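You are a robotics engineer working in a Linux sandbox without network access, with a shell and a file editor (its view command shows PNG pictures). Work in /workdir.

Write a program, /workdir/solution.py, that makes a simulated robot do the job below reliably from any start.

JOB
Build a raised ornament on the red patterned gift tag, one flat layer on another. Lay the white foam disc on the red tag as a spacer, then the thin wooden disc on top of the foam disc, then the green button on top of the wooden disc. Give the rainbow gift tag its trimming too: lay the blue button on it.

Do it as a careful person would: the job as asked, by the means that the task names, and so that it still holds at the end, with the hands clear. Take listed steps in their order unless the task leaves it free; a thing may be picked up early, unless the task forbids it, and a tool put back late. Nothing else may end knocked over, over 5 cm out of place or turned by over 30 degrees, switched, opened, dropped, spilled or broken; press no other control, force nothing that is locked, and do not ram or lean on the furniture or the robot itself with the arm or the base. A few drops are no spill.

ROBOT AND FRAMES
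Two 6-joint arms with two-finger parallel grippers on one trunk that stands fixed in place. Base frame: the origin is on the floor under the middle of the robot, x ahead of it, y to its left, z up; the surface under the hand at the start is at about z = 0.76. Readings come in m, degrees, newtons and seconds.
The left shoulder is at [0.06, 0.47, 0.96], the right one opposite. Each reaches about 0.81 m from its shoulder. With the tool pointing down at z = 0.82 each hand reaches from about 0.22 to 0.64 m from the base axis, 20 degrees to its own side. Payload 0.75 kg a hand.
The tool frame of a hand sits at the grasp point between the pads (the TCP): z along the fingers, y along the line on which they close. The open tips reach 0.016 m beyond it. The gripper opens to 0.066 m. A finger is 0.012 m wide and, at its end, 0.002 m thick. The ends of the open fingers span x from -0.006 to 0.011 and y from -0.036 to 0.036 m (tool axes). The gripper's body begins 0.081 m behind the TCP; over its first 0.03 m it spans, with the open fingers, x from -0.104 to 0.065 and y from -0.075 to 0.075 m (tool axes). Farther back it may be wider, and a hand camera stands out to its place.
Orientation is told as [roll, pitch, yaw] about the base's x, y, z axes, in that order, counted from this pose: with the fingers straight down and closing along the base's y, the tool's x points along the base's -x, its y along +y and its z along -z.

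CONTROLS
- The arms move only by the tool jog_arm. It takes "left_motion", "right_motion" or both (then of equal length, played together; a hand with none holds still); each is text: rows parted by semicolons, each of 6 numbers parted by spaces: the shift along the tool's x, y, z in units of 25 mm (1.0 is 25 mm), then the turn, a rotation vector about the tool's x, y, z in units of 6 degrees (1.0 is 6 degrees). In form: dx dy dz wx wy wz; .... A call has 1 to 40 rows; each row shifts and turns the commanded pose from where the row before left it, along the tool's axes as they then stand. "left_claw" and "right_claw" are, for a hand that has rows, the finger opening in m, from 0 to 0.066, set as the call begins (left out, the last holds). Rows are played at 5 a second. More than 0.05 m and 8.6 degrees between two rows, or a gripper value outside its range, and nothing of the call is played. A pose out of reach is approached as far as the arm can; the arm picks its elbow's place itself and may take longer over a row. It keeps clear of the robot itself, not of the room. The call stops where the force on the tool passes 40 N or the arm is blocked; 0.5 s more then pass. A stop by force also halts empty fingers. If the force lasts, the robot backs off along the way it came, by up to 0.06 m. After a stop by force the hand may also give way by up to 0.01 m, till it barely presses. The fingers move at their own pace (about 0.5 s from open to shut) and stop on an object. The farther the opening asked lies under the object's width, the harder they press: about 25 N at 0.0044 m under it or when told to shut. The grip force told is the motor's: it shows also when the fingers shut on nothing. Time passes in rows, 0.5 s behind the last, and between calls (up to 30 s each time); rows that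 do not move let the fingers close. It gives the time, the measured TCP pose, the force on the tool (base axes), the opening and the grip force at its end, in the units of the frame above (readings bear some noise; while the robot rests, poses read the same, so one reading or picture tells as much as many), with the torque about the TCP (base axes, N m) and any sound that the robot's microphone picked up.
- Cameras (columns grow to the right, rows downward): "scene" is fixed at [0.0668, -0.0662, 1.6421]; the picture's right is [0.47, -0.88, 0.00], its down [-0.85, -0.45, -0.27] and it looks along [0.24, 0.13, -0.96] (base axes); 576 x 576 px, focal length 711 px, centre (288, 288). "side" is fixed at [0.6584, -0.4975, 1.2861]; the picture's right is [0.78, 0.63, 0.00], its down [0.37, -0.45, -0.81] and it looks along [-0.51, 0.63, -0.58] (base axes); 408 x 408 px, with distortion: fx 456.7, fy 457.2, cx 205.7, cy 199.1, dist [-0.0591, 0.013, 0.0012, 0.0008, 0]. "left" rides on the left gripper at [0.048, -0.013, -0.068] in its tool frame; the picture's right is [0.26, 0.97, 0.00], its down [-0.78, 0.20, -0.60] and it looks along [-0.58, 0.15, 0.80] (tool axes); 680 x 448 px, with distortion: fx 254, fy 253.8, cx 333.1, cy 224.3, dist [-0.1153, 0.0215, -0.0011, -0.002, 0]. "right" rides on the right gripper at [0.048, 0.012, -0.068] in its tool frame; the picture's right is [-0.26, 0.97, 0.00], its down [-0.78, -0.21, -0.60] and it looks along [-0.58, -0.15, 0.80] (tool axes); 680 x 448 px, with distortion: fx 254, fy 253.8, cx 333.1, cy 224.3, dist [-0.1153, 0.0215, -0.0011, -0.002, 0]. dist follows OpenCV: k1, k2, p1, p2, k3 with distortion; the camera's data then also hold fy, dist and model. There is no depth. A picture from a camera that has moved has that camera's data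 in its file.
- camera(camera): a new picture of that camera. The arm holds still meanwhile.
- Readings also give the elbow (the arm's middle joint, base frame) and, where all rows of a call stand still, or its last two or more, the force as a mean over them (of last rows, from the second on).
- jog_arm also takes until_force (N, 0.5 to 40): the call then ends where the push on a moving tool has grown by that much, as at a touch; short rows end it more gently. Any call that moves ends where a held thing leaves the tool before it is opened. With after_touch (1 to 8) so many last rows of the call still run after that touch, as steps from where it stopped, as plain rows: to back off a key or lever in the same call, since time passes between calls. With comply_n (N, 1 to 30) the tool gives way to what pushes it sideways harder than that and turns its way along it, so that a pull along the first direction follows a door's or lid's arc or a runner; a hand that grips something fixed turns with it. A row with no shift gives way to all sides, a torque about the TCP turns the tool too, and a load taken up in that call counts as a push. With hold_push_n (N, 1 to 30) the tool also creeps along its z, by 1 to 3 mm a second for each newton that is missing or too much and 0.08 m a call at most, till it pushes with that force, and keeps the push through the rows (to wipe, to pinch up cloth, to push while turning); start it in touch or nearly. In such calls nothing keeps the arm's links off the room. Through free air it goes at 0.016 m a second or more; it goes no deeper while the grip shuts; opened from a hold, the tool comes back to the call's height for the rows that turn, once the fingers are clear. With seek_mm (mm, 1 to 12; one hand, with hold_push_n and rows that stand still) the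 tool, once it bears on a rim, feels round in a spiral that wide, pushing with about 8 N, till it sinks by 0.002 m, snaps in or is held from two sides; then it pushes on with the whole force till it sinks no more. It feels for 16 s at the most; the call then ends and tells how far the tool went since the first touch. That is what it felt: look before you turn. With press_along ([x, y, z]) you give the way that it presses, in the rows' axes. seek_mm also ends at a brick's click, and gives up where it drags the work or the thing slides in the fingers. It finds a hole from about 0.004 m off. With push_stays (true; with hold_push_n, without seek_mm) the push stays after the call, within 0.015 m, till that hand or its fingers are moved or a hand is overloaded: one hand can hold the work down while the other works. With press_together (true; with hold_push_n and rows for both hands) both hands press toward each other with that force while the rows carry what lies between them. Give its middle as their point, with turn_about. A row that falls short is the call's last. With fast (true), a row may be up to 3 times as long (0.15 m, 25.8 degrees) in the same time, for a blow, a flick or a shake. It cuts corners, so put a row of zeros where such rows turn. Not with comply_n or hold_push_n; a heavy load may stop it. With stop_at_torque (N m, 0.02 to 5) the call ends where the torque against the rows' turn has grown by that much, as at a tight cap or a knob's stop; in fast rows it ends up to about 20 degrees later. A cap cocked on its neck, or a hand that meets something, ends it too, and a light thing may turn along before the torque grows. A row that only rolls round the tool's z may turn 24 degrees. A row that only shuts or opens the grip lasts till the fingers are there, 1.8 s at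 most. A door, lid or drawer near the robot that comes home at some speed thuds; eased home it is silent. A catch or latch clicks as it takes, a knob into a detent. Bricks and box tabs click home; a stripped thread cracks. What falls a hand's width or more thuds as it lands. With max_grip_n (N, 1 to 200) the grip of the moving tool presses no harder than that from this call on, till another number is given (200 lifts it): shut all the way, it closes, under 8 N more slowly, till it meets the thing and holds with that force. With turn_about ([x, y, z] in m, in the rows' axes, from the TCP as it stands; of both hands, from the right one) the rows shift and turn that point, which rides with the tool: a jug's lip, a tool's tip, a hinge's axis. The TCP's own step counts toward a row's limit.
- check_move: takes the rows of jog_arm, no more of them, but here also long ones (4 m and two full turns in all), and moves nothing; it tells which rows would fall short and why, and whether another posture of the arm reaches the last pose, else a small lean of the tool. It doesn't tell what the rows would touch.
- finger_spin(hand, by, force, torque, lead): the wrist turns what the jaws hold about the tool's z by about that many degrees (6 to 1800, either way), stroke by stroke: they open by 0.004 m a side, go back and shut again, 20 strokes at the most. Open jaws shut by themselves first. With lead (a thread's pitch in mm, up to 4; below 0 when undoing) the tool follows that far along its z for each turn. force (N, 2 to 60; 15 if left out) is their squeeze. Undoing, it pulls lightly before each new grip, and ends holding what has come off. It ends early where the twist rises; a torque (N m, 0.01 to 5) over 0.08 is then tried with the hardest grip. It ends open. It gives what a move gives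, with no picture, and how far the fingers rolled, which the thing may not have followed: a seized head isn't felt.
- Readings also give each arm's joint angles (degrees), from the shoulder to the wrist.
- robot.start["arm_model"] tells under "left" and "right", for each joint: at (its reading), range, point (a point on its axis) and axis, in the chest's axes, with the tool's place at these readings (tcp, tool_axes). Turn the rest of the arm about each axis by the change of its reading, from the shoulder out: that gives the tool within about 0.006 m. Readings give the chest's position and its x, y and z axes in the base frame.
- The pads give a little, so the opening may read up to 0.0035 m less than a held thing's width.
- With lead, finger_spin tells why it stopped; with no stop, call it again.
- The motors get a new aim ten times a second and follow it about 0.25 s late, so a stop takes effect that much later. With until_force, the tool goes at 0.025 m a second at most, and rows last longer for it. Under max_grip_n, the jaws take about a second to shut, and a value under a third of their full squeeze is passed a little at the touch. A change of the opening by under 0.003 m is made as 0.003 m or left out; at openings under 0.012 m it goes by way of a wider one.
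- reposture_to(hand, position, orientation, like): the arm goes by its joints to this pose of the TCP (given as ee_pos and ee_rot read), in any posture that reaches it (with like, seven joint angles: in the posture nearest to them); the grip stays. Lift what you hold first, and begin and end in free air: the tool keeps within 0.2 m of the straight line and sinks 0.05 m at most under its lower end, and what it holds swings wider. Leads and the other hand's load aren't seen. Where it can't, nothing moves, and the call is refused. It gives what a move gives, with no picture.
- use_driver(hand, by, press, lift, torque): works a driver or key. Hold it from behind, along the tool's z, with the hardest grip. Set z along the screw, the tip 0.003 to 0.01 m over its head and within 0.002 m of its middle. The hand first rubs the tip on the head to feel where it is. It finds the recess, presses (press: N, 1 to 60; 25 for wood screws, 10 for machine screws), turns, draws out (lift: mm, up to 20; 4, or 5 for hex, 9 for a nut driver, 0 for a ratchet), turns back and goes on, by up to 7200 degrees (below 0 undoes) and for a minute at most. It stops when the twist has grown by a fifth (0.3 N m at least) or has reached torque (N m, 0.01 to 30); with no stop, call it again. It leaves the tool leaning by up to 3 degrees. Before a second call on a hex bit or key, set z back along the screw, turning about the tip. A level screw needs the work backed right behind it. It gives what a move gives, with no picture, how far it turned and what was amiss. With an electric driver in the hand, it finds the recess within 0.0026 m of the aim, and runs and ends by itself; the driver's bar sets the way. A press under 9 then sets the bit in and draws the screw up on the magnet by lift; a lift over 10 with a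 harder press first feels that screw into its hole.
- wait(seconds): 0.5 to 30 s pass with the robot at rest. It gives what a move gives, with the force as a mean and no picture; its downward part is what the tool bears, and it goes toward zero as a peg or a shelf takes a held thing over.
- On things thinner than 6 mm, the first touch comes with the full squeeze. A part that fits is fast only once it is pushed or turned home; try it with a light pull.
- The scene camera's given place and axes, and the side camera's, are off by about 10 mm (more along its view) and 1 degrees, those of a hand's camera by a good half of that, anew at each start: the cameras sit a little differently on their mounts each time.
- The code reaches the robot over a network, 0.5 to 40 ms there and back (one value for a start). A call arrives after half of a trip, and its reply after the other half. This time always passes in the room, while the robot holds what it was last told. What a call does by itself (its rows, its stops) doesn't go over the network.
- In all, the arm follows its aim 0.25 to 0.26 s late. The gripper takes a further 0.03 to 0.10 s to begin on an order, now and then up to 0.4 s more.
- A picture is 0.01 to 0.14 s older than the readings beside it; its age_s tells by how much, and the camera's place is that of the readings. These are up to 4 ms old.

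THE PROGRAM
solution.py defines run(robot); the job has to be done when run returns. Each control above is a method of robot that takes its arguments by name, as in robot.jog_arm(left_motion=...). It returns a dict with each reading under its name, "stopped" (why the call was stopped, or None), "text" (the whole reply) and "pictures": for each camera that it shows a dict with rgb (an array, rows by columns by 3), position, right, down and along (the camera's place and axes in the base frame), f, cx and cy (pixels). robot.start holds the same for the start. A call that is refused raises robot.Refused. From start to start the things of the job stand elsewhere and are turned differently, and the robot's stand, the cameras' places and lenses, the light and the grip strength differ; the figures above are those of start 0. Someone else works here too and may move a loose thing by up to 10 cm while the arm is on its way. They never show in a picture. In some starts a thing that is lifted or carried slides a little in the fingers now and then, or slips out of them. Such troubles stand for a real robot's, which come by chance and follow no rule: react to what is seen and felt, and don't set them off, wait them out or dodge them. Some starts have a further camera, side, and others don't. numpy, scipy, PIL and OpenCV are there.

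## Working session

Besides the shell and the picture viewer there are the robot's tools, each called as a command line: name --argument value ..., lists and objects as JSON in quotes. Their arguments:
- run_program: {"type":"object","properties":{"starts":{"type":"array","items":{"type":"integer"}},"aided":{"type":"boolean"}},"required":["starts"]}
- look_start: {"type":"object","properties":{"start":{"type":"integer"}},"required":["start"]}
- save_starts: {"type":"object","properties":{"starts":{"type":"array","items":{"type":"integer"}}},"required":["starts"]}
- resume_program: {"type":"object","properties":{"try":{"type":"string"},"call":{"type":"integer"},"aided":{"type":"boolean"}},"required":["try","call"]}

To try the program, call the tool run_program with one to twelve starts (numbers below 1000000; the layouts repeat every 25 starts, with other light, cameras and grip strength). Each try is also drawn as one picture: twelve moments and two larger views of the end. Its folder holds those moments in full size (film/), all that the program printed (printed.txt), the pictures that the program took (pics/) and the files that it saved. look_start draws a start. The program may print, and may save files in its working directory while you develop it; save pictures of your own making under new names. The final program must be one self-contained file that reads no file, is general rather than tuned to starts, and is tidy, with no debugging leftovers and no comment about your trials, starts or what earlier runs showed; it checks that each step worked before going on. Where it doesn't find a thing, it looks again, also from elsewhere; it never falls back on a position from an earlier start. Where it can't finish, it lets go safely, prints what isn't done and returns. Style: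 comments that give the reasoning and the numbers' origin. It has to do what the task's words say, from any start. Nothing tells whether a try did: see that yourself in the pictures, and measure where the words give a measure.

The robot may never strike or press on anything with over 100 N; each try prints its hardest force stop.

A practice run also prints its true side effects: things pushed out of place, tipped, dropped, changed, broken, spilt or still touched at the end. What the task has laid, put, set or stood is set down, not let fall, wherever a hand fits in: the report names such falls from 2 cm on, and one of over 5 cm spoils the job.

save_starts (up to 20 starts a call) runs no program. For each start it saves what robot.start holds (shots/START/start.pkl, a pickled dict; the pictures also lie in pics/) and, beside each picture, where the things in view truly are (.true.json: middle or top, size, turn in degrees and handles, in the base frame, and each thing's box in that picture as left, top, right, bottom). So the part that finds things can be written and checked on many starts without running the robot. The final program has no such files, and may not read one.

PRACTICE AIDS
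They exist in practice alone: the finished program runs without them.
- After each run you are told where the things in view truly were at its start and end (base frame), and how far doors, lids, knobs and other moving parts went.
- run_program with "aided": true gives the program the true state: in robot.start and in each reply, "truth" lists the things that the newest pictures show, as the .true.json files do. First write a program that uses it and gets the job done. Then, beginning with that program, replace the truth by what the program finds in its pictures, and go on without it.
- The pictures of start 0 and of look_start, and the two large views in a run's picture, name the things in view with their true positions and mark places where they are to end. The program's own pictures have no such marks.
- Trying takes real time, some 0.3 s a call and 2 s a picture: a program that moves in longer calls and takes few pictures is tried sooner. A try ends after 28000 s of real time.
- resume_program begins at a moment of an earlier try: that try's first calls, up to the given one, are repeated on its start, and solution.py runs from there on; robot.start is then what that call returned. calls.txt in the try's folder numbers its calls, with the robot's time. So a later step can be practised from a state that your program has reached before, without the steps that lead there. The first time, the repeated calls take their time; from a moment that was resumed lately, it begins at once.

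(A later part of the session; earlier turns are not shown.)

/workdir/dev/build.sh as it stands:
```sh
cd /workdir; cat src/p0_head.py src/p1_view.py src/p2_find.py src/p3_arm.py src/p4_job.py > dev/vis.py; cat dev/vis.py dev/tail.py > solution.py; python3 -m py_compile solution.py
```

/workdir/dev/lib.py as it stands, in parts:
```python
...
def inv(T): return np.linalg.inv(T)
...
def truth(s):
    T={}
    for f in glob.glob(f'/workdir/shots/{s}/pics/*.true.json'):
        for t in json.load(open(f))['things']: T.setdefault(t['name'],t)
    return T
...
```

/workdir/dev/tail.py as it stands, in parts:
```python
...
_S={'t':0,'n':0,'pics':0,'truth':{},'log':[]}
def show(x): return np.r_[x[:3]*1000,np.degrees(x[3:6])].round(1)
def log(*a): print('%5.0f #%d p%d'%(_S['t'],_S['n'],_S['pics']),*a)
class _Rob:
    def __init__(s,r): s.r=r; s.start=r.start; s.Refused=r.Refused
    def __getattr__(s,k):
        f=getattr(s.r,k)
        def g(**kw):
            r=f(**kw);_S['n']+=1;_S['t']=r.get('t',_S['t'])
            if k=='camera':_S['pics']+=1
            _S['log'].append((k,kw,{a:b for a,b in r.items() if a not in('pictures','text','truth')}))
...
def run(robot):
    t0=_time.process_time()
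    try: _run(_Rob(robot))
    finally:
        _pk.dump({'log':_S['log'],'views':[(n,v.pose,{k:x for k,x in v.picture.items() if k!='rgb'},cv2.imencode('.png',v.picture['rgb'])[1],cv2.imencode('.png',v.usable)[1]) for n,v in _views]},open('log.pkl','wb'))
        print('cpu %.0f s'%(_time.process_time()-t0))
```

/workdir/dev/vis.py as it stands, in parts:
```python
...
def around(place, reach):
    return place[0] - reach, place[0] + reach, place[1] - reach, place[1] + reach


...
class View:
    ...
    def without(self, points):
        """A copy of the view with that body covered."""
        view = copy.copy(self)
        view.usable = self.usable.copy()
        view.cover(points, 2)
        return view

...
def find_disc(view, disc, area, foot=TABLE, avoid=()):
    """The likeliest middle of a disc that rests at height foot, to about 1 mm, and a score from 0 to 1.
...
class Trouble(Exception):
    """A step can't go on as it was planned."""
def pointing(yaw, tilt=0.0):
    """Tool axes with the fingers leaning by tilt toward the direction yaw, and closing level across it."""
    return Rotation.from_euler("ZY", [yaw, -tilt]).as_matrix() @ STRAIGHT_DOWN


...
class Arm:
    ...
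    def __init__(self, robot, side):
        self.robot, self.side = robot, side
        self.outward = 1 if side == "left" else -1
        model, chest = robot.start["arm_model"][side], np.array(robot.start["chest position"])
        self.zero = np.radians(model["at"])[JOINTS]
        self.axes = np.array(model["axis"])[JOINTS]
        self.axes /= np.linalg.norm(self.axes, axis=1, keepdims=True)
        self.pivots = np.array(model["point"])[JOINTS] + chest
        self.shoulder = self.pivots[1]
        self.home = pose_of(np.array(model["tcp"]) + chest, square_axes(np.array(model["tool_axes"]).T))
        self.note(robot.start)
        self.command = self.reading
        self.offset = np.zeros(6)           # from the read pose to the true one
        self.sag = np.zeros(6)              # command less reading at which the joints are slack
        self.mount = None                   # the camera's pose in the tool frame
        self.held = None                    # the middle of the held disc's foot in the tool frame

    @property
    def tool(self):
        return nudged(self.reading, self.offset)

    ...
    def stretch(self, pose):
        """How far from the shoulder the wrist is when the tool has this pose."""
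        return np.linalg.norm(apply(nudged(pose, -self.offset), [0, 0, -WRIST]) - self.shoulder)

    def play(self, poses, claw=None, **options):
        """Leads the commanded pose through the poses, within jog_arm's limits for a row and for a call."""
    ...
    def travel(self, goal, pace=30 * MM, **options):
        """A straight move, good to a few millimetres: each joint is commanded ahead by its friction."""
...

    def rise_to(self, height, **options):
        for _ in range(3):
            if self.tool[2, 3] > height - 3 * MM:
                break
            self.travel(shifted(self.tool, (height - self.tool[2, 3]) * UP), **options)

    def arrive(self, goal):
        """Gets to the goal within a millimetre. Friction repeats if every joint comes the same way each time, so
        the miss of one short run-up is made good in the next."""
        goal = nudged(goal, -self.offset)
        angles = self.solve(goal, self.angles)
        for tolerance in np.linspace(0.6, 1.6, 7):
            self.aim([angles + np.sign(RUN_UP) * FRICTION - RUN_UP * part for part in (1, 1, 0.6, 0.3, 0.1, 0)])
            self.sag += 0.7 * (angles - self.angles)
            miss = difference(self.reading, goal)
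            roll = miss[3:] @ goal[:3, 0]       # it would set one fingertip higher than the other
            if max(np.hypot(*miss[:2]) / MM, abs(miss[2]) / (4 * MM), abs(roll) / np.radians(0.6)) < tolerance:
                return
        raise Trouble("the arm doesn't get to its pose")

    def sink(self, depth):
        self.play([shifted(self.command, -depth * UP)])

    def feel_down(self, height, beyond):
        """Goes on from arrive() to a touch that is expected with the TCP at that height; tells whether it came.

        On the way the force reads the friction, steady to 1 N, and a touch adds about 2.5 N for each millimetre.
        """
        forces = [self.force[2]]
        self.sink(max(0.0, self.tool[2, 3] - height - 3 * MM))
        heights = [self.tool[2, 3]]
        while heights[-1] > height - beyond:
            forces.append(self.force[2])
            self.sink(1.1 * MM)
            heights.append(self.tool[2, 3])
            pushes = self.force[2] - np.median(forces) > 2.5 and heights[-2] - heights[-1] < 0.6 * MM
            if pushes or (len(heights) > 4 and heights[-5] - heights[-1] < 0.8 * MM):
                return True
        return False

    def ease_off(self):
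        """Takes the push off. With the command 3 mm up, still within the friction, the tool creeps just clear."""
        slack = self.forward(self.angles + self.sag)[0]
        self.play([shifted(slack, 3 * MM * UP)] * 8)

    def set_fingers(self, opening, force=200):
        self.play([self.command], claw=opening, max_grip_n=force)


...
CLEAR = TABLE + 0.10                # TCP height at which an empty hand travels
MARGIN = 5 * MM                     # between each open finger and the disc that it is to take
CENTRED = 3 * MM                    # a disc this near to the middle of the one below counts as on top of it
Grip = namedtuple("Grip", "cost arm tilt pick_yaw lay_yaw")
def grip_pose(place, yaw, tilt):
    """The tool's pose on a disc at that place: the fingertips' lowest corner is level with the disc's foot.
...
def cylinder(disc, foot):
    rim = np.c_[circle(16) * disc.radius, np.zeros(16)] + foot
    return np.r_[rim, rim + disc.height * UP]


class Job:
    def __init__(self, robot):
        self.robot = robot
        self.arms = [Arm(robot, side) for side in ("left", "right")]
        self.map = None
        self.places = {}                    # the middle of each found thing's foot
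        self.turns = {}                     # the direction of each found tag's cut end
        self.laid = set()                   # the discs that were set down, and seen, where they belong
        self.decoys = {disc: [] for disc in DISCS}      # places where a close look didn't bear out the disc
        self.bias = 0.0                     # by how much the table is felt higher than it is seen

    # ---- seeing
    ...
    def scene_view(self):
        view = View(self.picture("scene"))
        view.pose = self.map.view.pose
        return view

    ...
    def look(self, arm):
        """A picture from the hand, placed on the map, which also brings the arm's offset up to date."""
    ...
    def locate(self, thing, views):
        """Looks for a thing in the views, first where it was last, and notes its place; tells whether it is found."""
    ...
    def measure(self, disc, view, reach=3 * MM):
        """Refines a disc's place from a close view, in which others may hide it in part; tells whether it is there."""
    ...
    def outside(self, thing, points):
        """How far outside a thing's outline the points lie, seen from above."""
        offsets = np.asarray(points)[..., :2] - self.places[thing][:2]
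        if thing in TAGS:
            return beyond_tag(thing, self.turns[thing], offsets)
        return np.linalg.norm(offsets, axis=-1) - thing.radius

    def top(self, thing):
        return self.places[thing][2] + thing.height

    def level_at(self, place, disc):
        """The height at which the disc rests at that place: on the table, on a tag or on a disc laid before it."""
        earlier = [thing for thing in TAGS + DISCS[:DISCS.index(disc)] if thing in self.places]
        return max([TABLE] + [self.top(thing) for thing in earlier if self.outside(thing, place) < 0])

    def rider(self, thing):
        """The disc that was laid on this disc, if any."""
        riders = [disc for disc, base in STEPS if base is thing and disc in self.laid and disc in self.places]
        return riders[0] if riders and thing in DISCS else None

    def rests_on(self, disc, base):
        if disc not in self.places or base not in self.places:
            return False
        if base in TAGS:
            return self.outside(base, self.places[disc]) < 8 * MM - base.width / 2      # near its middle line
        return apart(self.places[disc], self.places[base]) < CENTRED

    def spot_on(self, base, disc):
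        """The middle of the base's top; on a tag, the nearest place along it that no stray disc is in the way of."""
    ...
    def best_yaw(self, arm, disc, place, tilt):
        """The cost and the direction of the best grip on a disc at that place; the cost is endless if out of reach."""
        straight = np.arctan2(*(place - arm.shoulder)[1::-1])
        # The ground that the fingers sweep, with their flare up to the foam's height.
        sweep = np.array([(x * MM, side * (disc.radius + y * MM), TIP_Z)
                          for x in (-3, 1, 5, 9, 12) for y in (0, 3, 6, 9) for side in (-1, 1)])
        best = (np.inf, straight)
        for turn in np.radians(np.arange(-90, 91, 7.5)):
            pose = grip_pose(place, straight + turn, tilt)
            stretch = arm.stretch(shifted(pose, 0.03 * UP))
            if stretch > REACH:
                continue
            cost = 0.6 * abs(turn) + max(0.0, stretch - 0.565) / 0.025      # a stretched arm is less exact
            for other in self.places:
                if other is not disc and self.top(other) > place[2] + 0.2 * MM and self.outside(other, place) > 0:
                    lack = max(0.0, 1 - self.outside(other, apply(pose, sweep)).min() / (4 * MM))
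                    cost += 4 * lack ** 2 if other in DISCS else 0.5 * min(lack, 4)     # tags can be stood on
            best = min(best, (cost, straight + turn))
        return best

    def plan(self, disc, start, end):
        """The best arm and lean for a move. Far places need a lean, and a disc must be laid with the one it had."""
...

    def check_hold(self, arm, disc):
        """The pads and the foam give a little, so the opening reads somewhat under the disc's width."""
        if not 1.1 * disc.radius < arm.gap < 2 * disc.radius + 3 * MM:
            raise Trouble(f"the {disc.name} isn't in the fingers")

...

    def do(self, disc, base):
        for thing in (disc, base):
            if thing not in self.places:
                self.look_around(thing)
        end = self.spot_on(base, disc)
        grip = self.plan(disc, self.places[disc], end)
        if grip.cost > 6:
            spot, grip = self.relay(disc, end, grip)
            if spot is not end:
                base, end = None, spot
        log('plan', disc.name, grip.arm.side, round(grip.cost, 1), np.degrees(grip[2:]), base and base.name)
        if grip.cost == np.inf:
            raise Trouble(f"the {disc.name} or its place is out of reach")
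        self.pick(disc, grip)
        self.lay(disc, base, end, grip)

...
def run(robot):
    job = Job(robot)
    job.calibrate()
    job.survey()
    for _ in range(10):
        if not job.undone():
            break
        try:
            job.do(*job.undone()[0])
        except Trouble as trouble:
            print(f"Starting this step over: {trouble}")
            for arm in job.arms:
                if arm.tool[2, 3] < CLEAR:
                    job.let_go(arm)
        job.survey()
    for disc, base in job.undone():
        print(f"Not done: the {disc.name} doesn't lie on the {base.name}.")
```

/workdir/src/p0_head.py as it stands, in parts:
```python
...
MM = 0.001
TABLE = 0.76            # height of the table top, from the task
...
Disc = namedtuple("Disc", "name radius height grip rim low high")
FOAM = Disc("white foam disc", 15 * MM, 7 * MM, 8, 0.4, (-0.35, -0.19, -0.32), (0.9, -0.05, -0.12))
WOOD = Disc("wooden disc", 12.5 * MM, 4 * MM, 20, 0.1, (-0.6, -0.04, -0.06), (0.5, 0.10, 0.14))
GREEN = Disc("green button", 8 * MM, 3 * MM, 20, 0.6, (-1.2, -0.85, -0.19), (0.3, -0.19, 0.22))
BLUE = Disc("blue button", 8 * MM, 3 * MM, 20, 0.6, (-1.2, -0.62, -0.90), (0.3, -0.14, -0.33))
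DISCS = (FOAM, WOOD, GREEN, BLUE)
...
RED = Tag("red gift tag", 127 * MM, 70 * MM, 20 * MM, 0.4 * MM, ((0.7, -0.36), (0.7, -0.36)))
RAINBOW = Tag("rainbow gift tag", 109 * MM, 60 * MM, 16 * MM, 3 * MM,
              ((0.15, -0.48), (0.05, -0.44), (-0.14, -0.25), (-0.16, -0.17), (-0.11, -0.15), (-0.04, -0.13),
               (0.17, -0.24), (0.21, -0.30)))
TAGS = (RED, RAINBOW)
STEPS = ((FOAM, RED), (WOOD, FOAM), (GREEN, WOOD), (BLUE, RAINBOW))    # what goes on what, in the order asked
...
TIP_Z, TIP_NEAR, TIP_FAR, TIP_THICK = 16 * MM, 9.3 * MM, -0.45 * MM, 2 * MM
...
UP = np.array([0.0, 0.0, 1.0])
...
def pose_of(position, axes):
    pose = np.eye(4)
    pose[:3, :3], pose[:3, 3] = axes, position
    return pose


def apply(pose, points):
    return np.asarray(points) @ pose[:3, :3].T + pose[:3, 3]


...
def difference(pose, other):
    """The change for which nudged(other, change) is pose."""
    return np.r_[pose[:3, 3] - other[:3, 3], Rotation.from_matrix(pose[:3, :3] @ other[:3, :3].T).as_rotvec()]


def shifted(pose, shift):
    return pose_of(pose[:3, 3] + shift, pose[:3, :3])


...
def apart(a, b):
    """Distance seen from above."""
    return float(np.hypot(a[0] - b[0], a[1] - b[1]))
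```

View /workdir/pics/m.png

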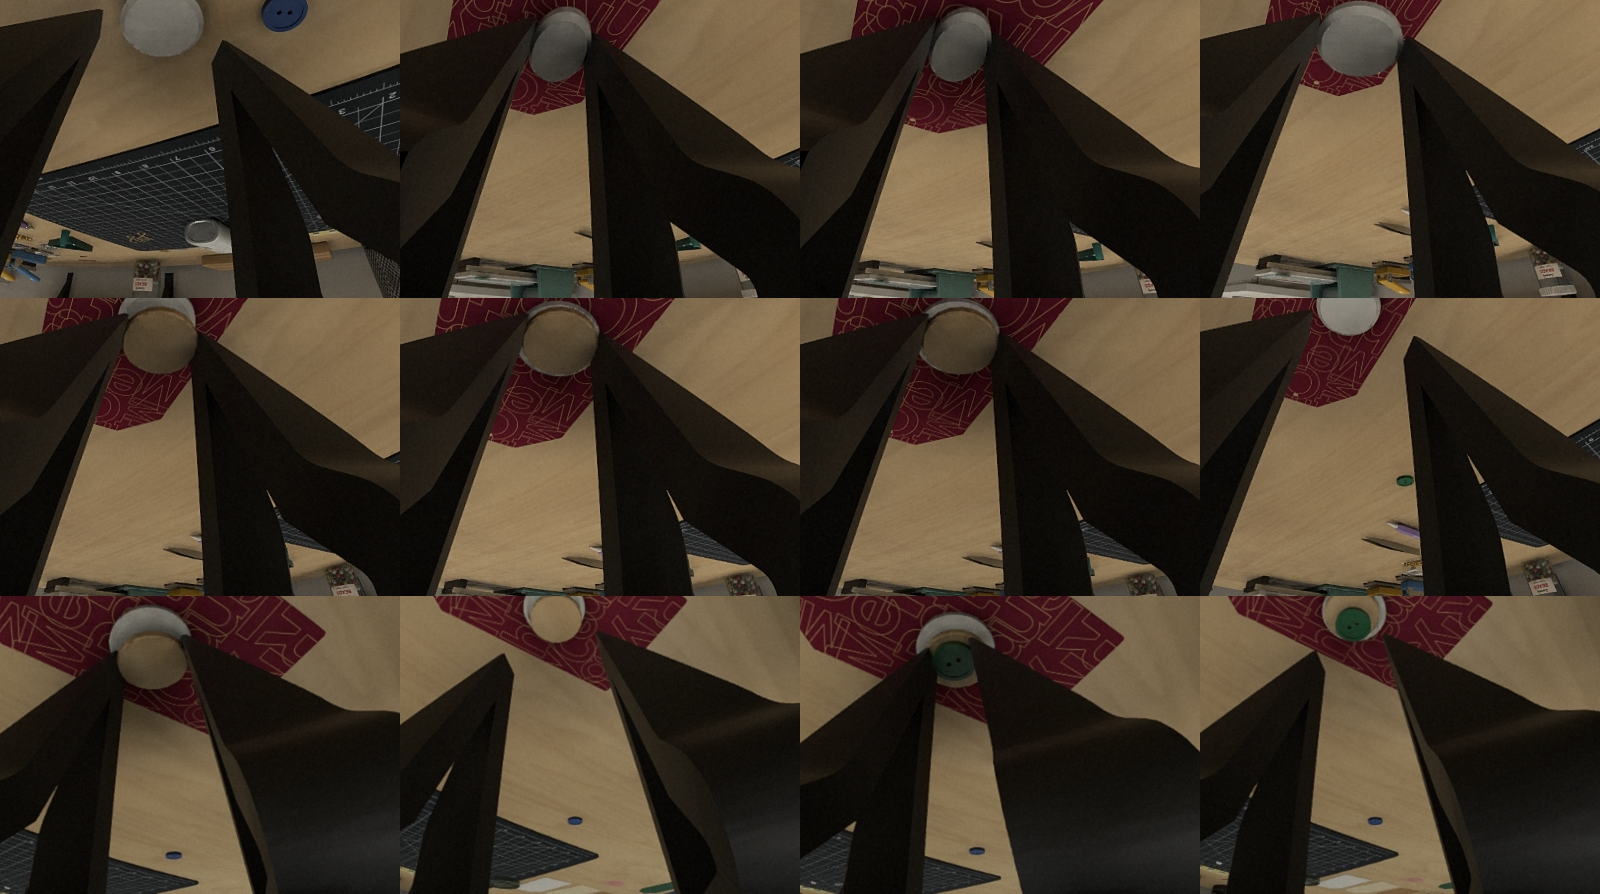

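```bash
cd /workdir; cp -r src src_v1; python3 - <<'E'
import re
p='src/p3_arm.py'; s=open(p).read()
s=s.replace('''    def rise_to(self, height, **options):
        for _ in range(3):
            if self.tool[2, 3] > height - 3 * MM:
                break
            self.travel(shifted(self.tool, (height - self.tool[2, 3]) * UP), **options)
''','''    def rise_to(self, height):
        """Straight up. What a try falls short by, the next one aims too high by."""
        aim = pose_of(np.r_[self.tool[:2, 3], height], self.tool[:3, :3])
        for _ in range(3):
            if self.tool[2, 3] > height - 3 * MM:
                break
            self.travel(aim)
            aim = shifted(aim, (height - self.tool[2, 3]) * UP)
''')
s=s.replace('''        for tolerance in np.linspace(0.6, 1.6, 7):''','''        for tolerance in np.linspace(0.6, 2.4, 10):''')
s=s.replace('''abs(miss[2]) / (4 * MM)''','''abs(miss[2]) / (3 * MM)''')
s=s.replace('''    def feel_down(self, height, beyond):
        """Goes on from arrive() to a touch that is expected with the TCP at that height; tells whether it came.
''','''    def feel_down(self, height, beyond):
        """Goes on from arrive() to a touch that is expected with the TCP at that height, but no farther than beyond
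        it; tells whether the touch came.
''')
s=s.replace('''        self.sink(max(0.0, self.tool[2, 3] - height - 3 * MM))
''','''        if self.tool[2, 3] > height + 5 * MM:
            self.sink(self.tool[2, 3] - height - 3.5 * MM)
''')
s=s.replace('''        self.play([self.command], claw=opening, max_grip_n=force)
''','''        """Under 8 N the fingers close slowly, so more rows are waited then."""
        self.play([self.command] * (10 if force < 8 else 3), claw=opening, max_grip_n=force)
''')
s=s.replace('''        self.held = None                    # the middle of the held disc's foot in the tool frame
''','''        self.disc = None                    # the disc in the fingers
        self.held = None                    # the middle of its foot in the tool frame
''')
open(p,'w').write(s)

p='src/p0_head.py'; s=open(p).read()
s=s.replace('7 * MM, 8, 0.4','7 * MM, 4, 0.4')
open(p,'w').write(s)

p='src/p4_job.py'; s=open(p).read()
s=s.replace('''CENTRED = 3 * MM  ''','''CENTRED = 4 * MM  ''')
s=s.replace('''        self.bias = 0.0                     # by how much the table is felt higher than it is seen
''','')
a=s.index('    def check_hold'); b=s.index('    def do(self')
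s=s[:a]+'''    def check_hold(self, arm):
        """The pads and the foam give, so the opening reads somewhat under the disc's width."""
        if not arm.disc.radius < arm.gap < 2 * arm.disc.radius + 3 * MM:
            raise Trouble(f"the {arm.disc.name} isn't in the fingers")

    def pick(self, disc, grip):
        arm = grip.arm

        def pose(height):
            return shifted(grip_pose(self.places[disc], grip.pick_yaw, grip.tilt), height * UP)

        arm.travel(pose(CLEAR - TABLE - TIP_Z))
        arm.travel(pose(0.04), claw=2 * (disc.radius + MARGIN))
        view = self.look(arm)
        place, score = find_disc(view, disc, around(self.places[disc], 0.012), self.places[disc][2])
        log('close', disc.name, round(score, 2))
        if score > 0.4:
            self.places[disc] = place
        if not ((score > 0.4 or self.rider(disc)) and self.measure(disc, view)):
            self.decoys[disc].append(self.places.pop(disc))
            raise Trouble(f"the {disc.name} isn't where it was seen")
        for _ in range(3):
            arm.arrive(pose(disc.height + 6 * MM))
            if not self.measure(disc, self.look(arm)):
                raise Trouble(f"the {disc.name} has moved")
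            if apart(arm.tool[:3, 3], pose(0)[:3, 3]) < 1.2 * MM:
                break
        # On the pile the open fingers may have nothing to touch, so there they stop at the height seen.
        on_pile = self.places[disc][2] > TABLE + 5 * MM
        felt = arm.feel_down(pose(0)[2, 3], -1.2 * MM if on_pile else 6 * MM)
        early = arm.tool[2, 3] - pose(0)[2, 3]
        log('felt', felt, round(early / MM, 2), show(difference(arm.tool, pose(0))))
        if early > disc.height + MM:
            raise Trouble(f"the fingers came down on something beside the {disc.name}")
        arm.set_fingers(0, disc.grip)
        # The fingers have centred it between them. Sight and touch agree to 1 mm; beyond that, the touch is right.
        foot = self.places[disc] + felt * (early - np.clip(early, -MM, MM)) * UP
        arm.disc, arm.held = disc, apply(np.linalg.inv(arm.tool), foot) * (1, 0, 1)
        log('grip', arm.gap, show(difference(arm.tool, pose(0))), (arm.held / MM).round(1))
        self.check_hold(arm)
        arm.ease_off()

    def carry(self, arm, end, axes):
        """Takes the held disc over to above end, only 14 mm above what is in the way, so that a slip does no harm."""
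        start = apply(arm.tool, arm.held)
        way = np.linspace(start, end, 30)
        tops = [self.top(other) for other in self.places
                if other not in self.pile(arm.disc) and self.outside(other, way).min() < 0.04]
        height = max(tops + [end[2], self.level_at(start, arm.disc)]) + 14 * MM
        arm.rise_to(arm.tool[2, 3] + height - start[2])
        self.check_hold(arm)
        arm.travel(pose_of(np.r_[end[:2], height] - axes @ arm.held, axes), pace=20 * MM)

    def watch_held(self, arm):
        """A look from the hand, which shows whether the held disc has slid. The foam is too far out of round for it."""
        self.check_hold(arm)
        view = self.look(arm)
        self.shift_pile(arm.disc, apply(arm.tool, arm.held))
        if arm.disc is not FOAM and self.measure(arm.disc, view, 5 * MM):
            arm.held = apply(np.linalg.inv(arm.tool), self.places[arm.disc])
            log('held', (arm.held / MM).round(1))
        return view

    def bring(self, base, end, grip):
        """Carries the held disc to its base, and after it if that has been moved; gives the base, spot and axes."""
        arm, disc, yaw = grip.arm, grip.arm.disc, grip.lay_yaw
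        origin = self.places[disc]
        for _ in range(4):
            self.carry(arm, end, pointing(yaw, grip.tilt))
            view = self.watch_held(arm)
            if base is None or (base in DISCS and self.measure(base, view, 5 * MM)):
                return base, end, pointing(yaw, grip.tilt)
            found = self.locate(base, [view.without(cylinder(disc, self.places[disc])), self.scene_view()])
            if found and base in TAGS and apart(self.spot_on(base, disc), end) < 4 * MM:
                return base, end, pointing(yaw, grip.tilt)
            cost, yaw = self.best_yaw(arm, disc, self.spot_on(base, disc), grip.tilt) if found else (np.inf, 0)
            if cost == np.inf:
                # Its base is gone or out of this grip's reach: the disc goes back, and all is planned anew.
                base, end, yaw = None, origin, grip.pick_yaw
            else:
                end = self.spot_on(base, disc)
        raise Trouble(f"the place for the {disc.name} isn't seen clearly")

    def lower(self, arm, end, axes):
        """Lowers the held disc onto end. The foam would give before a touch is felt and be dragged along, so over
        the pile the disc stops at the height seen, within a millimetre of it."""
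        goal = pose_of(end - axes @ arm.held, axes)
        arm.arrive(shifted(goal, 6 * MM * UP))
        self.check_hold(arm)
        felt = arm.feel_down(goal[2, 3], -1.1 * MM if end[2] > TABLE + 5 * MM else 6 * MM)
        log('lowered', felt, show(difference(arm.tool, goal)))
        if felt:
            arm.ease_off()

    def lay(self, base, end, grip):
        """Sets the held disc down on the base, or without one at end, and checks how it lies."""
        arm, disc = grip.arm, grip.arm.disc
        base, end, axes = self.bring(base, end, grip)
        for tolerance in (1.3 * MM, 1.6 * MM, 2 * MM, np.inf):
            self.lower(arm, self.spot_on(base, disc) if base in DISCS else end, axes)
            view = self.watch_held(arm)
            if base not in DISCS:
                break
            self.measure(base, view)
            log('off', ((self.places[disc] - self.spot_on(base, disc)) / MM).round(1))
            if apart(self.places[disc], self.places[base]) < tolerance:
                break
            arm.rise_to(arm.tool[2, 3] + 8 * MM)
        self.let_go(arm)
        view = self.look(arm)
        if self.measure(disc, view, 5 * MM) and (base not in DISCS or self.measure(base, view, 5 * MM)):
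            if (disc, base) in STEPS and self.rests_on(disc, base):
                self.laid.add(disc)
                log('LAID', disc.name, ((self.places[disc] - self.places[base]) / MM).round(1))

    def let_go(self, arm):
        """Opens wide enough for the foam to spring back, and rises."""
        disc, arm.disc = arm.disc, None
        foot = apply(arm.tool, arm.held)
        self.shift_pile(disc, np.r_[foot[:2], self.level_at(foot, disc)])
        arm.set_fingers(2 * (disc.radius + MARGIN))
        arm.rise_to(arm.tool[2, 3] + 0.03)

    def give_up_hold(self, arm):
        """After a failed move: what is still in the fingers is set down where it is."""
        if arm.disc and arm.gap > arm.disc.radius:
            foot = apply(arm.tool, arm.held)
            arm.feel_down(arm.tool[2, 3] - foot[2] + self.level_at(foot, arm.disc), 2 * MM)
            self.let_go(arm)
        arm.disc = None

'''+s[b:]
s=s.replace('self.lay(disc, base, end, grip)','self.lay(base, end, grip)')
s=s.replace('''    def rests_on(self''','''    def pile(self, thing):
        """The thing and the discs that were laid on it, from the bottom up."""
        riders = [disc for disc, base in STEPS if base is thing and disc in self.laid and disc in self.places]
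        return [thing] + (self.pile(riders[0]) if riders else [])

    def shift_pile(self, disc, place):
        shift = place - self.places[disc]
        for member in self.pile(disc):
            self.places[member] = self.places[member] + shift

    def rests_on(self''')
s=s.replace('''self.places[disc]) < 8 * MM - base.width / 2      # near its middle line''','''self.places[disc]) < -disc.radius - 8 * MM       # well within its edges''')
s=s.replace('''                if arm.tool[2, 3] < CLEAR:
                    job.let_go(arm)
''','''                job.give_up_hold(arm)
''')
s=s.replace('''cost += 4 * lack ** 2 if other in DISCS else 0.5 * min(lack, 4)     # tags can be stood on''','''cost += 0.3 * min(lack, 4) if other is RED else 4 * lack ** 2       # RED is thin enough to stand on''')
open(p,'w').write(s)

p='dev/tail.py'; s=open(p).read()
s=s.replace('''def log(*a): print('%5.0f #%d p%d'%(_S['t'],_S['n'],_S['pics']),*a)''','''_F=[]
def log(*a):
    line='%5.0f #%d p%d '%(_S['t'],_S['n'],_S['pics'])+' '.join(str(x) for x in a)
    _F.append(line)
    if a[0] in('STOPPED',): _print(line[:160])
_print=print
def print(*a):
    log('PRINT',*a); _print(_S['t'],*a)''')
s=s.replace('''        print('cpu %.0f s'%(_time.process_time()-t0))''','''        open('log.txt','w').write('\\n'.join(_F)+'\\n')
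        _print('cpu %.0f s'%(_time.process_time()-t0))''')
open(p,'w').write(s)
E
sh dev/build.sh
cat > dev/g1.py <<'E'
import sys;sys.path.insert(0,'dev')
import lib,numpy as np
from vis import *
N={FOAM:"spare dauber foam",WOOD:"wooden disc",GREEN:"green button",BLUE:"blue button",RED:"red gift tag",RAINBOW:"rainbow gift tag"}
class R: pass
for s in range(25):
    r=R();r.start=lib.start(s);T=lib.truth(s)
    j=Job(r)
    for t,n in N.items():
        j.places[t]=np.r_[T[n]['centre'][:2],TABLE]
    j.turns[RED]=np.radians(T[N[RED]]['yaw']+93);j.turns[RAINBOW]=np.radians(T[N[RAINBOW]]['yaw']+91)
    out=[]
    for d,b in STEPS:
        e=j.spot_on(b,d);g=j.plan(d,j.places[d],e)
        st=[g.arm.stretch(grip_pose(p,y,g.tilt)) for p,y in((j.places[d],g.pick_yaw),(e,g.lay_yaw))]
        out.append('%s c%4.1f t%2.0f s%.3f %.3f'%(g.arm.side[0],g.cost,np.degrees(g.tilt),*st))
        j.places[d]=e;j.laid.add(d)
    print('%2d'%s,' | '.join(out), max(T[N[d]]['centre'][2]-d.height/2 for d in DISCS).__round__(4), len(T))
E
python3 dev/g1.py
```

```text
 0 l c 1.3 t 8 s0.530 0.575 | l c 1.3 t 8 s0.504 0.575 | r c 0.0 t 0 s0.490 0.462 | l c 0.0 t 0 s0.545 0.394 0.76 16
 1 r c 0.0 t 0 s0.450 0.546 | l c 1.5 t12 s0.553 0.567 | r c 0.0 t 0 s0.441 0.547 | l c 0.0 t 0 s0.488 0.401 0.76 16
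 2 r c 1.0 t 8 s0.499 0.568 | l c 1.2 t 8 s0.573 0.525 | r c 1.0 t 8 s0.502 0.568 | l c 0.0 t 0 s0.550 0.390 0.76 16
 3 r c 0.0 t 0 s0.492 0.498 | r c 0.0 t 0 s0.534 0.499 | r c 0.0 t 0 s0.416 0.499 | l c 0.0 t 0 s0.556 0.481 0.76 16
 4 r c 1.7 t12 s0.572 0.411 | r c 0.0 t 0 s0.515 0.455 | r c 0.0 t 0 s0.549 0.455 | l c 0.0 t 0 s0.543 0.494 0.76 12
 5 r c 0.0 t 0 s0.531 0.479 | l c 3.4 t20 s0.496 0.574 | r c 0.0 t 0 s0.387 0.480 | l c 0.0 t 0 s0.454 0.393 0.76 16
 6 r c 0.0 t 0 s0.561 0.437 | r c 0.0 t 0 s0.455 0.437 | r c 0.0 t 0 s0.416 0.437 | l c 0.1 t 0 s0.567 0.481 0.76 16
 7 r c 0.0 t 0 s0.513 0.435 | r c 0.0 t 0 s0.531 0.435 | r c 0.2 t 0 s0.478 0.435 | r c 1.3 t 8 s0.537 0.575 0.76 16
 8 r c 0.5 t 4 s0.566 0.522 | r c 1.7 t12 s0.574 0.493 | r c 0.0 t 0 s0.534 0.536 | l c 0.0 t 0 s0.496 0.437 0.76 13
 9 r c 0.7 t 4 s0.571 0.447 | l c 1.3 t 8 s0.574 0.559 | r c 0.0 t 0 s0.512 0.462 | l c 0.0 t 0 s0.473 0.433 0.76 16
10 r c 1.2 t 8 s0.572 0.462 | r c 0.0 t 0 s0.549 0.491 | r c 0.0 t 0 s0.456 0.491 | l c 0.0 t 0 s0.437 0.491 0.76 15
11 r c 0.4 t 4 s0.561 0.445 | r c 0.4 t 4 s0.564 0.445 | r c 0.0 t 0 s0.425 0.460 | l c 0.5 t 4 s0.567 0.470 0.76 14
12 r c 0.0 t 0 s0.531 0.515 | r c 1.5 t12 s0.568 0.471 | r c 0.0 t 0 s0.439 0.515 | l c 0.0 t 0 s0.522 0.525 0.76 16
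13 r c 0.3 t 0 s0.544 0.571 | l c 1.9 t12 s0.519 0.577 | r c 0.3 t 0 s0.561 0.572 | l c 0.0 t 0 s0.548 0.525 0.76 8
14 r c 0.1 t 0 s0.539 0.565 | r c 2.1 t12 s0.582 0.522 | r c 0.1 t 0 s0.467 0.566 | l c 0.4 t 4 s0.561 0.452 0.76 12
15 r c 0.1 t 0 s0.484 0.557 | l c 0.8 t 8 s0.556 0.561 | r c 0.0 t 0 s0.470 0.557 | l c 0.2 t 0 s0.461 0.497 0.76 11
16 r c 0.0 t 0 s0.505 0.530 | l c 0.5 t 4 s0.567 0.479 | r c 0.0 t 0 s0.468 0.531 | l c 0.0 t 0 s0.452 0.462 0.76 16
17 r c 0.2 t 0 s0.569 0.455 | r c 0.0 t 0 s0.483 0.455 | r c 0.0 t 0 s0.420 0.455 | l c 0.0 t 0 s0.539 0.485 0.76 12
18 r c 0.0 t 0 s0.560 0.434 | r c 0.0 t 0 s0.538 0.434 | r c 0.0 t 0 s0.550 0.435 | l c 0.0 t 0 s0.563 0.457 0.76 13
19 r c 0.0 t 0 s0.503 0.548 | r c 0.0 t 0 s0.552 0.548 | l c 1.6 t12 s0.572 0.491 | l c 0.2 t 0 s0.569 0.487 0.76 10
20 l c 2.5 t16 s0.530 0.576 | l c 2.5 t16 s0.458 0.576 | r c 0.0 t 0 s0.526 0.471 | l c 0.0 t 0 s0.453 0.423 0.76 16
21 r c 0.0 t 0 s0.548 0.564 | l c 0.0 t 0 s0.527 0.500 | r c 0.1 t 0 s0.529 0.564 | l c 0.0 t 0 s0.408 0.449 0.76 16
22 r c 0.0 t 0 s0.522 0.561 | l c 2.3 t16 s0.558 0.571 | r c 1.0 t 8 s0.568 0.532 | l c 0.0 t 0 s0.521 0.431 0.76 11
23 r c 0.2 t 0 s0.569 0.469 | r c 0.2 t 0 s0.569 0.469 | r c 0.0 t 0 s0.498 0.470 | l c 0.0 t 0 s0.493 0.460 0.76 9
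24 r c 0.0 t 0 s0.545 0.478 | r c 0.3 t 0 s0.570 0.478 | r c 0.5 t 0 s0.521 0.478 | l c 0.0 t 0 s0.491 0.400 0.76 16
```

```bash
cd /workdir; python3 - <<'E'
p='src/p4_job.py'; s=open(p).read()
s=s.replace('''            arm.feel_down(arm.tool[2, 3] - foot[2] + self.level_at(foot, arm.disc), 2 * MM)
''','''            self.lower(arm, np.r_[foot[:2], self.level_at(foot, arm.disc)], arm.tool[:3, :3])
''')
open(p,'w').write(s)
E
sh dev/build.sh
```

```text
(no output)
```

run_program --starts '[0,2,4,5]' --aided true

```text
start 0: the program crashed; ended at 78 s after 34 calls; force stops 0; side effects: pink foam is still touched; picture: runs/011_start0/film.png
truly, at the start (base frame, m): spare dauber foam middle [0.439, 0.065, 0.763], turned 106.0 degrees; red gift tag middle [0.298, -0.08, 0.76], turned -168.0 degrees; wooden disc middle [0.374, 0.045, 0.762], turned 102.0 degrees; green button middle [0.443, -0.172, 0.761], turned 140.0 degrees; blue button middle [0.458, 0.105, 0.761], turned 61.0 degrees; rainbow gift tag middle [0.324, 0.184, 0.761], turned -41.0 degrees; gem picker pen middle [0.561, -0.26, 0.765], turned 83.0 degrees; tweezer leg middle [0.571, -0.313, 0.764], turned to -0.0 degrees (shut 0.0, open 5.0); steel tweezers middle [0.562, -0.318, 0.764], turned 177.0 degrees; glue cap middle [0.665, -0.24, 0.77], turned -90.0 degrees; craft mat middle [0.665, 0.0, 0.761], turned -90.0 degrees; gold glitter word middle [0.72, -0.15, 0.763], turned -90.0 degrees; green blank tag middle [0.555, 0.462, 0.76], turned -96.0 degrees; craft glue bottle middle [0.724, -0.03, 0.774], turned -90.0 degrees; white blank tag middle [0.705, 0.268, 0.76], turned -87.0 degrees; gold gem box lid middle [0.673, -0.375, 0.776], turned to -0.0 degrees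 (shut 0.0, open 150.0)
truly, at the end (base frame, m): spare dauber foam middle [0.442, 0.068, 0.763], turned 107.0 degrees; red gift tag middle [0.298, -0.08, 0.76], turned -168.0 degrees; wooden disc middle [0.374, 0.045, 0.762], turned 102.0 degrees; green button middle [0.443, -0.172, 0.761], turned 140.0 degrees; blue button middle [0.458, 0.105, 0.761], turned 61.0 degrees; rainbow gift tag middle [0.324, 0.184, 0.761], turned -41.0 degrees; craft mat middle [0.665, 0.0, 0.761], turned -90.0 degrees; craft glue bottle middle [0.724, -0.03, 0.774], turned -90.0 degrees; vellum backing middle [0.72, 0.11, 0.762], turned -90.0 degrees; clear mounting tape middle [0.726, 0.199, 0.765], turned -90.0 degrees; gem picker pen middle [0.561, -0.26, 0.765], turned 83.0 degrees; white blank tag middle [0.705, 0.268, 0.76], turned -87.0 degrees; gold glitter word middle [0.72, -0.15, 0.763], turned -90.0 degrees; gold gem box lid middle [0.673, -0.375, 0.776], turned to -0.0 degrees (shut 0.0, open 150.0); gold gem box middle [0.675, -0.375, 0.768], turned -104.0 degrees; glue cap middle [0.665, -0.24, 0.77], turned -90.0 degrees
truly, parts that move: tweezer leg turns from 0 (shut) to 5 (open) degrees: -0 at the start, -0 to -0 on the way, -0 at the end; gold gem box lid turns from 0 (shut) to 150 (open) degrees: -0 at the start, -0 to -0 on the way, -0 at the end; heat tool switch slides from 0 (shut) to 10 (open) mm: -0 at the start, -0 to -0 on the way, -0 at the end; embossing folder lid turns from 0 (shut) to 115 (open) degrees: -0 at the start, -0 to -0 on the way, -0 at the end; press bed slides from 0 (shut) to 210 (open) mm: 0 at the start, 0 to 0 on the way, 0 at the end
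74.2 Starting this step over: the white foam disc isn't in the fingers
cpu 20 s
Traceback (most recent call last):
  File "solution.py", line 1110, in run
    job.do(*job.undone()[0])
    ~~~~~~^^^^^^^^^^^^^^^^^^
  File "solution.py", line 1095, in do
    self.pick(disc, grip)
    ~~~~~~~~~^^^^^^^^^^^^
  File "solution.py", line 990, in pick
    self.check_hold(arm)
    ~~~~~~~~~~~~~~~^^^^^
  File "solution.py", line 954, in check_hold
    raise Trouble(f"the {arm.disc.name} isn't in the fingers")
<run_path>.Trouble: the white foam disc isn't in the fingers

During handling of the above exception, another exception occurred:

Traceback (most recent call last):
  File "solution.py", line 1160, in run
    try: _run(_Rob(robot))
         ~~~~^^^^^^^^^^^^^
  File "solution.py", line 1114, in run
    job.give_up_hold(arm)
    ~~~~~~~~~~~~~~~~^^^^^
  File "solution.py", line 1078, in give_up_hold
    self.lower(arm, np.r_[foot[:2], self.level_at(foot, arm.disc)], arm.tool[:3, :3])
    ~~~~~~~~~~^^^^^^^^^^^^^^^^^^^^^^^^^^^^^^^^^^^^^^^^^^^^^^^^^^^^^^^^^^^^^^^^^^^^^^^
  File "solution.py", line 1039, in lower
    self.check_hold(arm)
    ~~~~~~~~~~~~~~~^^^^^
  File "solution.py", line 954, in check_hold
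    raise Trouble(f"the {arm.disc.name} isn't in the fingers")
<run_path>.Trouble: the white foam disc isn't in the fingers

start 2: the program crashed; ended at 78 s after 35 calls; force stops 0; side effects: pink foam is still touched; picture: runs/011_start2/film.png
truly, at the start (base frame, m): spare dauber foam middle [0.415, -0.086, 0.763], turned -138.0 degrees; red gift tag middle [0.383, 0.026, 0.76], turned 15.0 degrees; wooden disc middle [0.504, 0.07, 0.762], turned -114.0 degrees; green button middle [0.466, -0.135, 0.761], turned -114.0 degrees; blue button middle [0.488, 0.133, 0.761], turned 62.0 degrees; rainbow gift tag middle [0.333, 0.198, 0.761], turned 127.0 degrees; gem picker pen middle [0.611, -0.26, 0.765], turned 83.0 degrees; tweezer leg middle [0.621, -0.313, 0.764], turned to -0.0 degrees (shut 0.0, open 5.0); steel tweezers middle [0.612, -0.318, 0.764], turned 177.0 degrees; glue cap middle [0.715, -0.24, 0.77], turned -90.0 degrees; green blank tag middle [0.605, 0.462, 0.76], turned -96.0 degrees; craft mat middle [0.715, 0.0, 0.761], turned -90.0 degrees; white blank tag middle [0.755, 0.268, 0.76], turned -87.0 degrees; cream blank tag middle [0.75, 0.342, 0.76], turned -94.0 degrees; gold glitter word middle [0.77, -0.15, 0.763], turned -90.0 degrees; clear mounting tape middle [0.776, 0.199, 0.765], turned -90.0 degrees
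truly, at the end (base frame, m): spare dauber foam middle [0.417, -0.088, 0.763], turned -139.0 degrees; red gift tag middle [0.383, 0.026, 0.76], turned 15.0 degrees; wooden disc middle [0.504, 0.07, 0.762], turned -114.0 degrees; green button middle [0.466, -0.135, 0.761], turned -114.0 degrees; blue button middle [0.488, 0.133, 0.761], turned 62.0 degrees; rainbow gift tag middle [0.333, 0.198, 0.761], turned 127.0 degrees; gem picker pen middle [0.611, -0.26, 0.765], turned 83.0 degrees; tweezer leg middle [0.621, -0.313, 0.764], turned to -0.0 degrees (shut 0.0, open 5.0); green blank tag middle [0.605, 0.462, 0.76], turned -96.0 degrees; steel tweezers middle [0.612, -0.318, 0.764], turned 177.0 degrees; craft mat middle [0.715, 0.0, 0.761], turned -90.0 degrees; blue blank tag middle [0.61, 0.538, 0.76], turned -85.0 degrees; glue cap middle [0.715, -0.24, 0.77], turned -90.0 degrees; craft glue bottle middle [0.774, -0.03, 0.774], turned -90.0 degrees; gold glitter word middle [0.77, -0.15, 0.763], turned -90.0 degrees; vellum backing middle [0.77, 0.11, 0.762], turned -90.0 degrees
truly, parts that move: tweezer leg turns from 0 (shut) to 5 (open) degrees: -0 at the start, -0 to -0 on the way, -0 at the end; gold gem box lid turns from 0 (shut) to 150 (open) degrees: -0 at the start, -0 to -0 on the way, -0 at the end; embossing folder lid turns from 0 (shut) to 115 (open) degrees: -0 at the start, -0 to -0 on the way, -0 at the end; press bed slides from 0 (shut) to 210 (open) mm: 0 at the start, 0 to 0 on the way, 0 at the end
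76.2 Starting this step over: the white foam disc isn't in the fingers
cpu 20 s
Traceback (most recent call last):
  File "solution.py", line 1110, in run
    job.do(*job.undone()[0])
    ~~~~~~^^^^^^^^^^^^^^^^^^
  File "solution.py", line 1095, in do
    self.pick(disc, grip)
    ~~~~~~~~~^^^^^^^^^^^^
  File "solution.py", line 990, in pick
    self.check_hold(arm)
    ~~~~~~~~~~~~~~~^^^^^
  File "solution.py", line 954, in check_hold
    raise Trouble(f"the {arm.disc.name} isn't in the fingers")
<run_path>.Trouble: the white foam disc isn't in the fingers

During handling of the above exception, another exception occurred:

Traceback (most recent call last):
  File "solution.py", line 1160, in run
    try: _run(_Rob(robot))
         ~~~~^^^^^^^^^^^^^
  File "solution.py", line 1114, in run
    job.give_up_hold(arm)
    ~~~~~~~~~~~~~~~~^^^^^
  File "solution.py", line 1078, in give_up_hold
    self.lower(arm, np.r_[foot[:2], self.level_at(foot, arm.disc)], arm.tool[:3, :3])
    ~~~~~~~~~~^^^^^^^^^^^^^^^^^^^^^^^^^^^^^^^^^^^^^^^^^^^^^^^^^^^^^^^^^^^^^^^^^^^^^^^
  File "solution.py", line 1039, in lower
    self.check_hold(arm)
    ~~~~~~~~~~~~~~~^^^^^
  File "solution.py", line 954, in check_hold
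    raise Trouble(f"the {arm.disc.name} isn't in the fingers")
<run_path>.Trouble: the white foam disc isn't in the fingers

start 4: the program ran to its end; ended at 286 s after 177 calls; force stops 0; side effects: none; picture: runs/011_start4/film.png
truly, at the start (base frame, m): spare dauber foam middle [0.489, -0.035, 0.763], turned -12.0 degrees; red gift tag middle [0.392, -0.167, 0.76], turned 122.0 degrees; wooden disc middle [0.398, -0.088, 0.762], turned -96.0 degrees; green button middle [0.511, -0.166, 0.761], turned -34.0 degrees; blue button middle [0.422, 0.072, 0.761], turned -61.0 degrees; rainbow gift tag middle [0.344, 0.072, 0.761], turned 37.0 degrees; gem picker pen middle [0.611, -0.36, 0.765], turned 83.0 degrees; tweezer leg middle [0.621, -0.413, 0.764], turned to -0.0 degrees (shut 0.0, open 5.0); steel tweezers middle [0.612, -0.418, 0.764], turned 177.0 degrees; green blank tag middle [0.605, 0.362, 0.76], turned -96.0 degrees; glue cap middle [0.715, -0.34, 0.77], turned -90.0 degrees; craft mat middle [0.715, -0.1, 0.761], turned -90.0 degrees
truly, at the end (base frame, m): spare dauber foam middle [0.389, -0.169, 0.764], turned -12.0 degrees; red gift tag middle [0.39, -0.168, 0.76], turned 122.0 degrees; wooden disc middle [0.388, -0.169, 0.769], turned -102.0 degrees; green button middle [0.386, -0.17, 0.773], turned -27.0 degrees; blue button middle [0.342, 0.073, 0.764], turned -68.0 degrees; rainbow gift tag middle [0.344, 0.072, 0.761], turned 37.0 degrees; blue blank tag middle [0.61, 0.438, 0.76], turned -85.0 degrees; green blank tag middle [0.605, 0.362, 0.76], turned -96.0 degrees; steel tweezers middle [0.612, -0.418, 0.764], turned 177.0 degrees; gem picker pen middle [0.611, -0.36, 0.765], turned 83.0 degrees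; tweezer leg middle [0.621, -0.413, 0.764], turned to -0.0 degrees (shut 0.0, open 5.0); gold gem box lid middle [0.723, -0.475, 0.776], turned to -0.0 degrees (shut 0.0, open 150.0); glue cap middle [0.715, -0.34, 0.77], turned -90.0 degrees; gold gem box middle [0.725, -0.475, 0.768], turned -104.0 degrees
truly, parts that move: tweezer leg turns from 0 (shut) to 5 (open) degrees: -0 at the start, -0 to -0 on the way, -0 at the end; gold gem box lid turns from 0 (shut) to 150 (open) degrees: -0 at the start, -0 to -0 on the way, -0 at the end
86.6 Starting this step over: the white foam disc isn't in the fingers
cpu 37 s

start 5: the program ran to its end; ended at 480 s after 223 calls; force stops 0; side effects: none; picture: runs/011_start5/film.png
truly, at the start (base frame, m): spare dauber foam middle [0.449, -0.116, 0.763], turned -129.0 degrees; red gift tag middle [0.356, -0.099, 0.76], turned -152.0 degrees; wooden disc middle [0.437, 0.051, 0.762], turned 156.0 degrees; green button middle [0.342, -0.212, 0.761], turned 50.0 degrees; blue button middle [0.42, 0.201, 0.761], turned -9.0 degrees; rainbow gift tag middle [0.31, 0.173, 0.761], turned -48.0 degrees; green blank tag middle [0.555, 0.412, 0.76], turned -96.0 degrees; white blank tag middle [0.705, 0.218, 0.76], turned -87.0 degrees; cream blank tag middle [0.7, 0.292, 0.76], turned -94.0 degrees; clear mounting tape middle [0.726, 0.149, 0.765], turned -90.0 degrees; blue blank tag middle [0.56, 0.488, 0.76], turned -85.0 degrees; brown blank tag middle [0.708, 0.368, 0.76], turned -88.0 degrees; craft mat middle [0.665, -0.05, 0.761], turned -90.0 degrees; gem picker pen middle [0.561, -0.31, 0.765], turned 83.0 degrees; pink ink pad lid middle [0.685, 0.46, 0.774], turned -86.0 degrees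; pink ink pad middle [0.685, 0.46, 0.767], turned -86.0 degrees
truly, at the end (base frame, m): spare dauber foam middle [0.356, -0.099, 0.764], turned -120.0 degrees; red gift tag middle [0.356, -0.099, 0.76], turned -152.0 degrees; wooden disc middle [0.352, -0.1, 0.769], turned 152.0 degrees; green button middle [0.342, -0.212, 0.761], turned 50.0 degrees; blue button middle [0.42, 0.201, 0.761], turned -9.0 degrees; rainbow gift tag middle [0.275, 0.23, 0.761], turned -67.0 degrees; green blank tag middle [0.555, 0.412, 0.76], turned -96.0 degrees; steel tweezers middle [0.562, -0.368, 0.764], turned 177.0 degrees; tweezer leg middle [0.571, -0.363, 0.764], turned to -0.0 degrees (shut 0.0, open 5.0); gem picker pen middle [0.561, -0.31, 0.765], turned 83.0 degrees; gold gem box lid middle [0.673, -0.425, 0.776], turned to -0.0 degrees (shut 0.0, open 150.0); gold gem box middle [0.675, -0.425, 0.768], turned -104.0 degrees; pink ink pad lid middle [0.685, 0.46, 0.774], turned -86.0 degrees; pink ink pad middle [0.685, 0.46, 0.767], turned -86.0 degrees; glue cap middle [0.665, -0.29, 0.77], turned -90.0 degrees; brown blank tag middle [0.708, 0.368, 0.76], turned -88.0 degrees
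truly, parts that move: tweezer leg turns from 0 (shut) to 5 (open) degrees: -0 at the start, -0 to -0 on the way, -0 at the end; silver gem box lid turns from 0 (shut) to 150 (open) degrees: -0 at the start, -0 to -0 on the way, -0 at the end; gold gem box lid turns from 0 (shut) to 150 (open) degrees: -0 at the start, -0 to -0 on the way, -0 at the end
210.1 Starting this step over: the white foam disc isn't found
248.9 Starting this step over: the white foam disc isn't found
287.6 Starting this step over: the white foam disc isn't found
326.0 Starting this step over: the white foam disc isn't found
364.3 Starting this step over: the white foam disc isn't found
402.9 Starting this step over: the white foam disc isn't found
441.3 Starting this step over: the white foam disc isn't found
479.9 Starting this step over: the white foam disc isn't found
479.9 Not done: the white foam disc doesn't lie on the red gift tag.
479.9 Not done: the wooden disc doesn't lie on the white foam disc.
479.9 Not done: the green button doesn't lie on the wooden disc.
479.9 Not done: the blue button doesn't lie on the rainbow gift tag.
cpu 76 s
```

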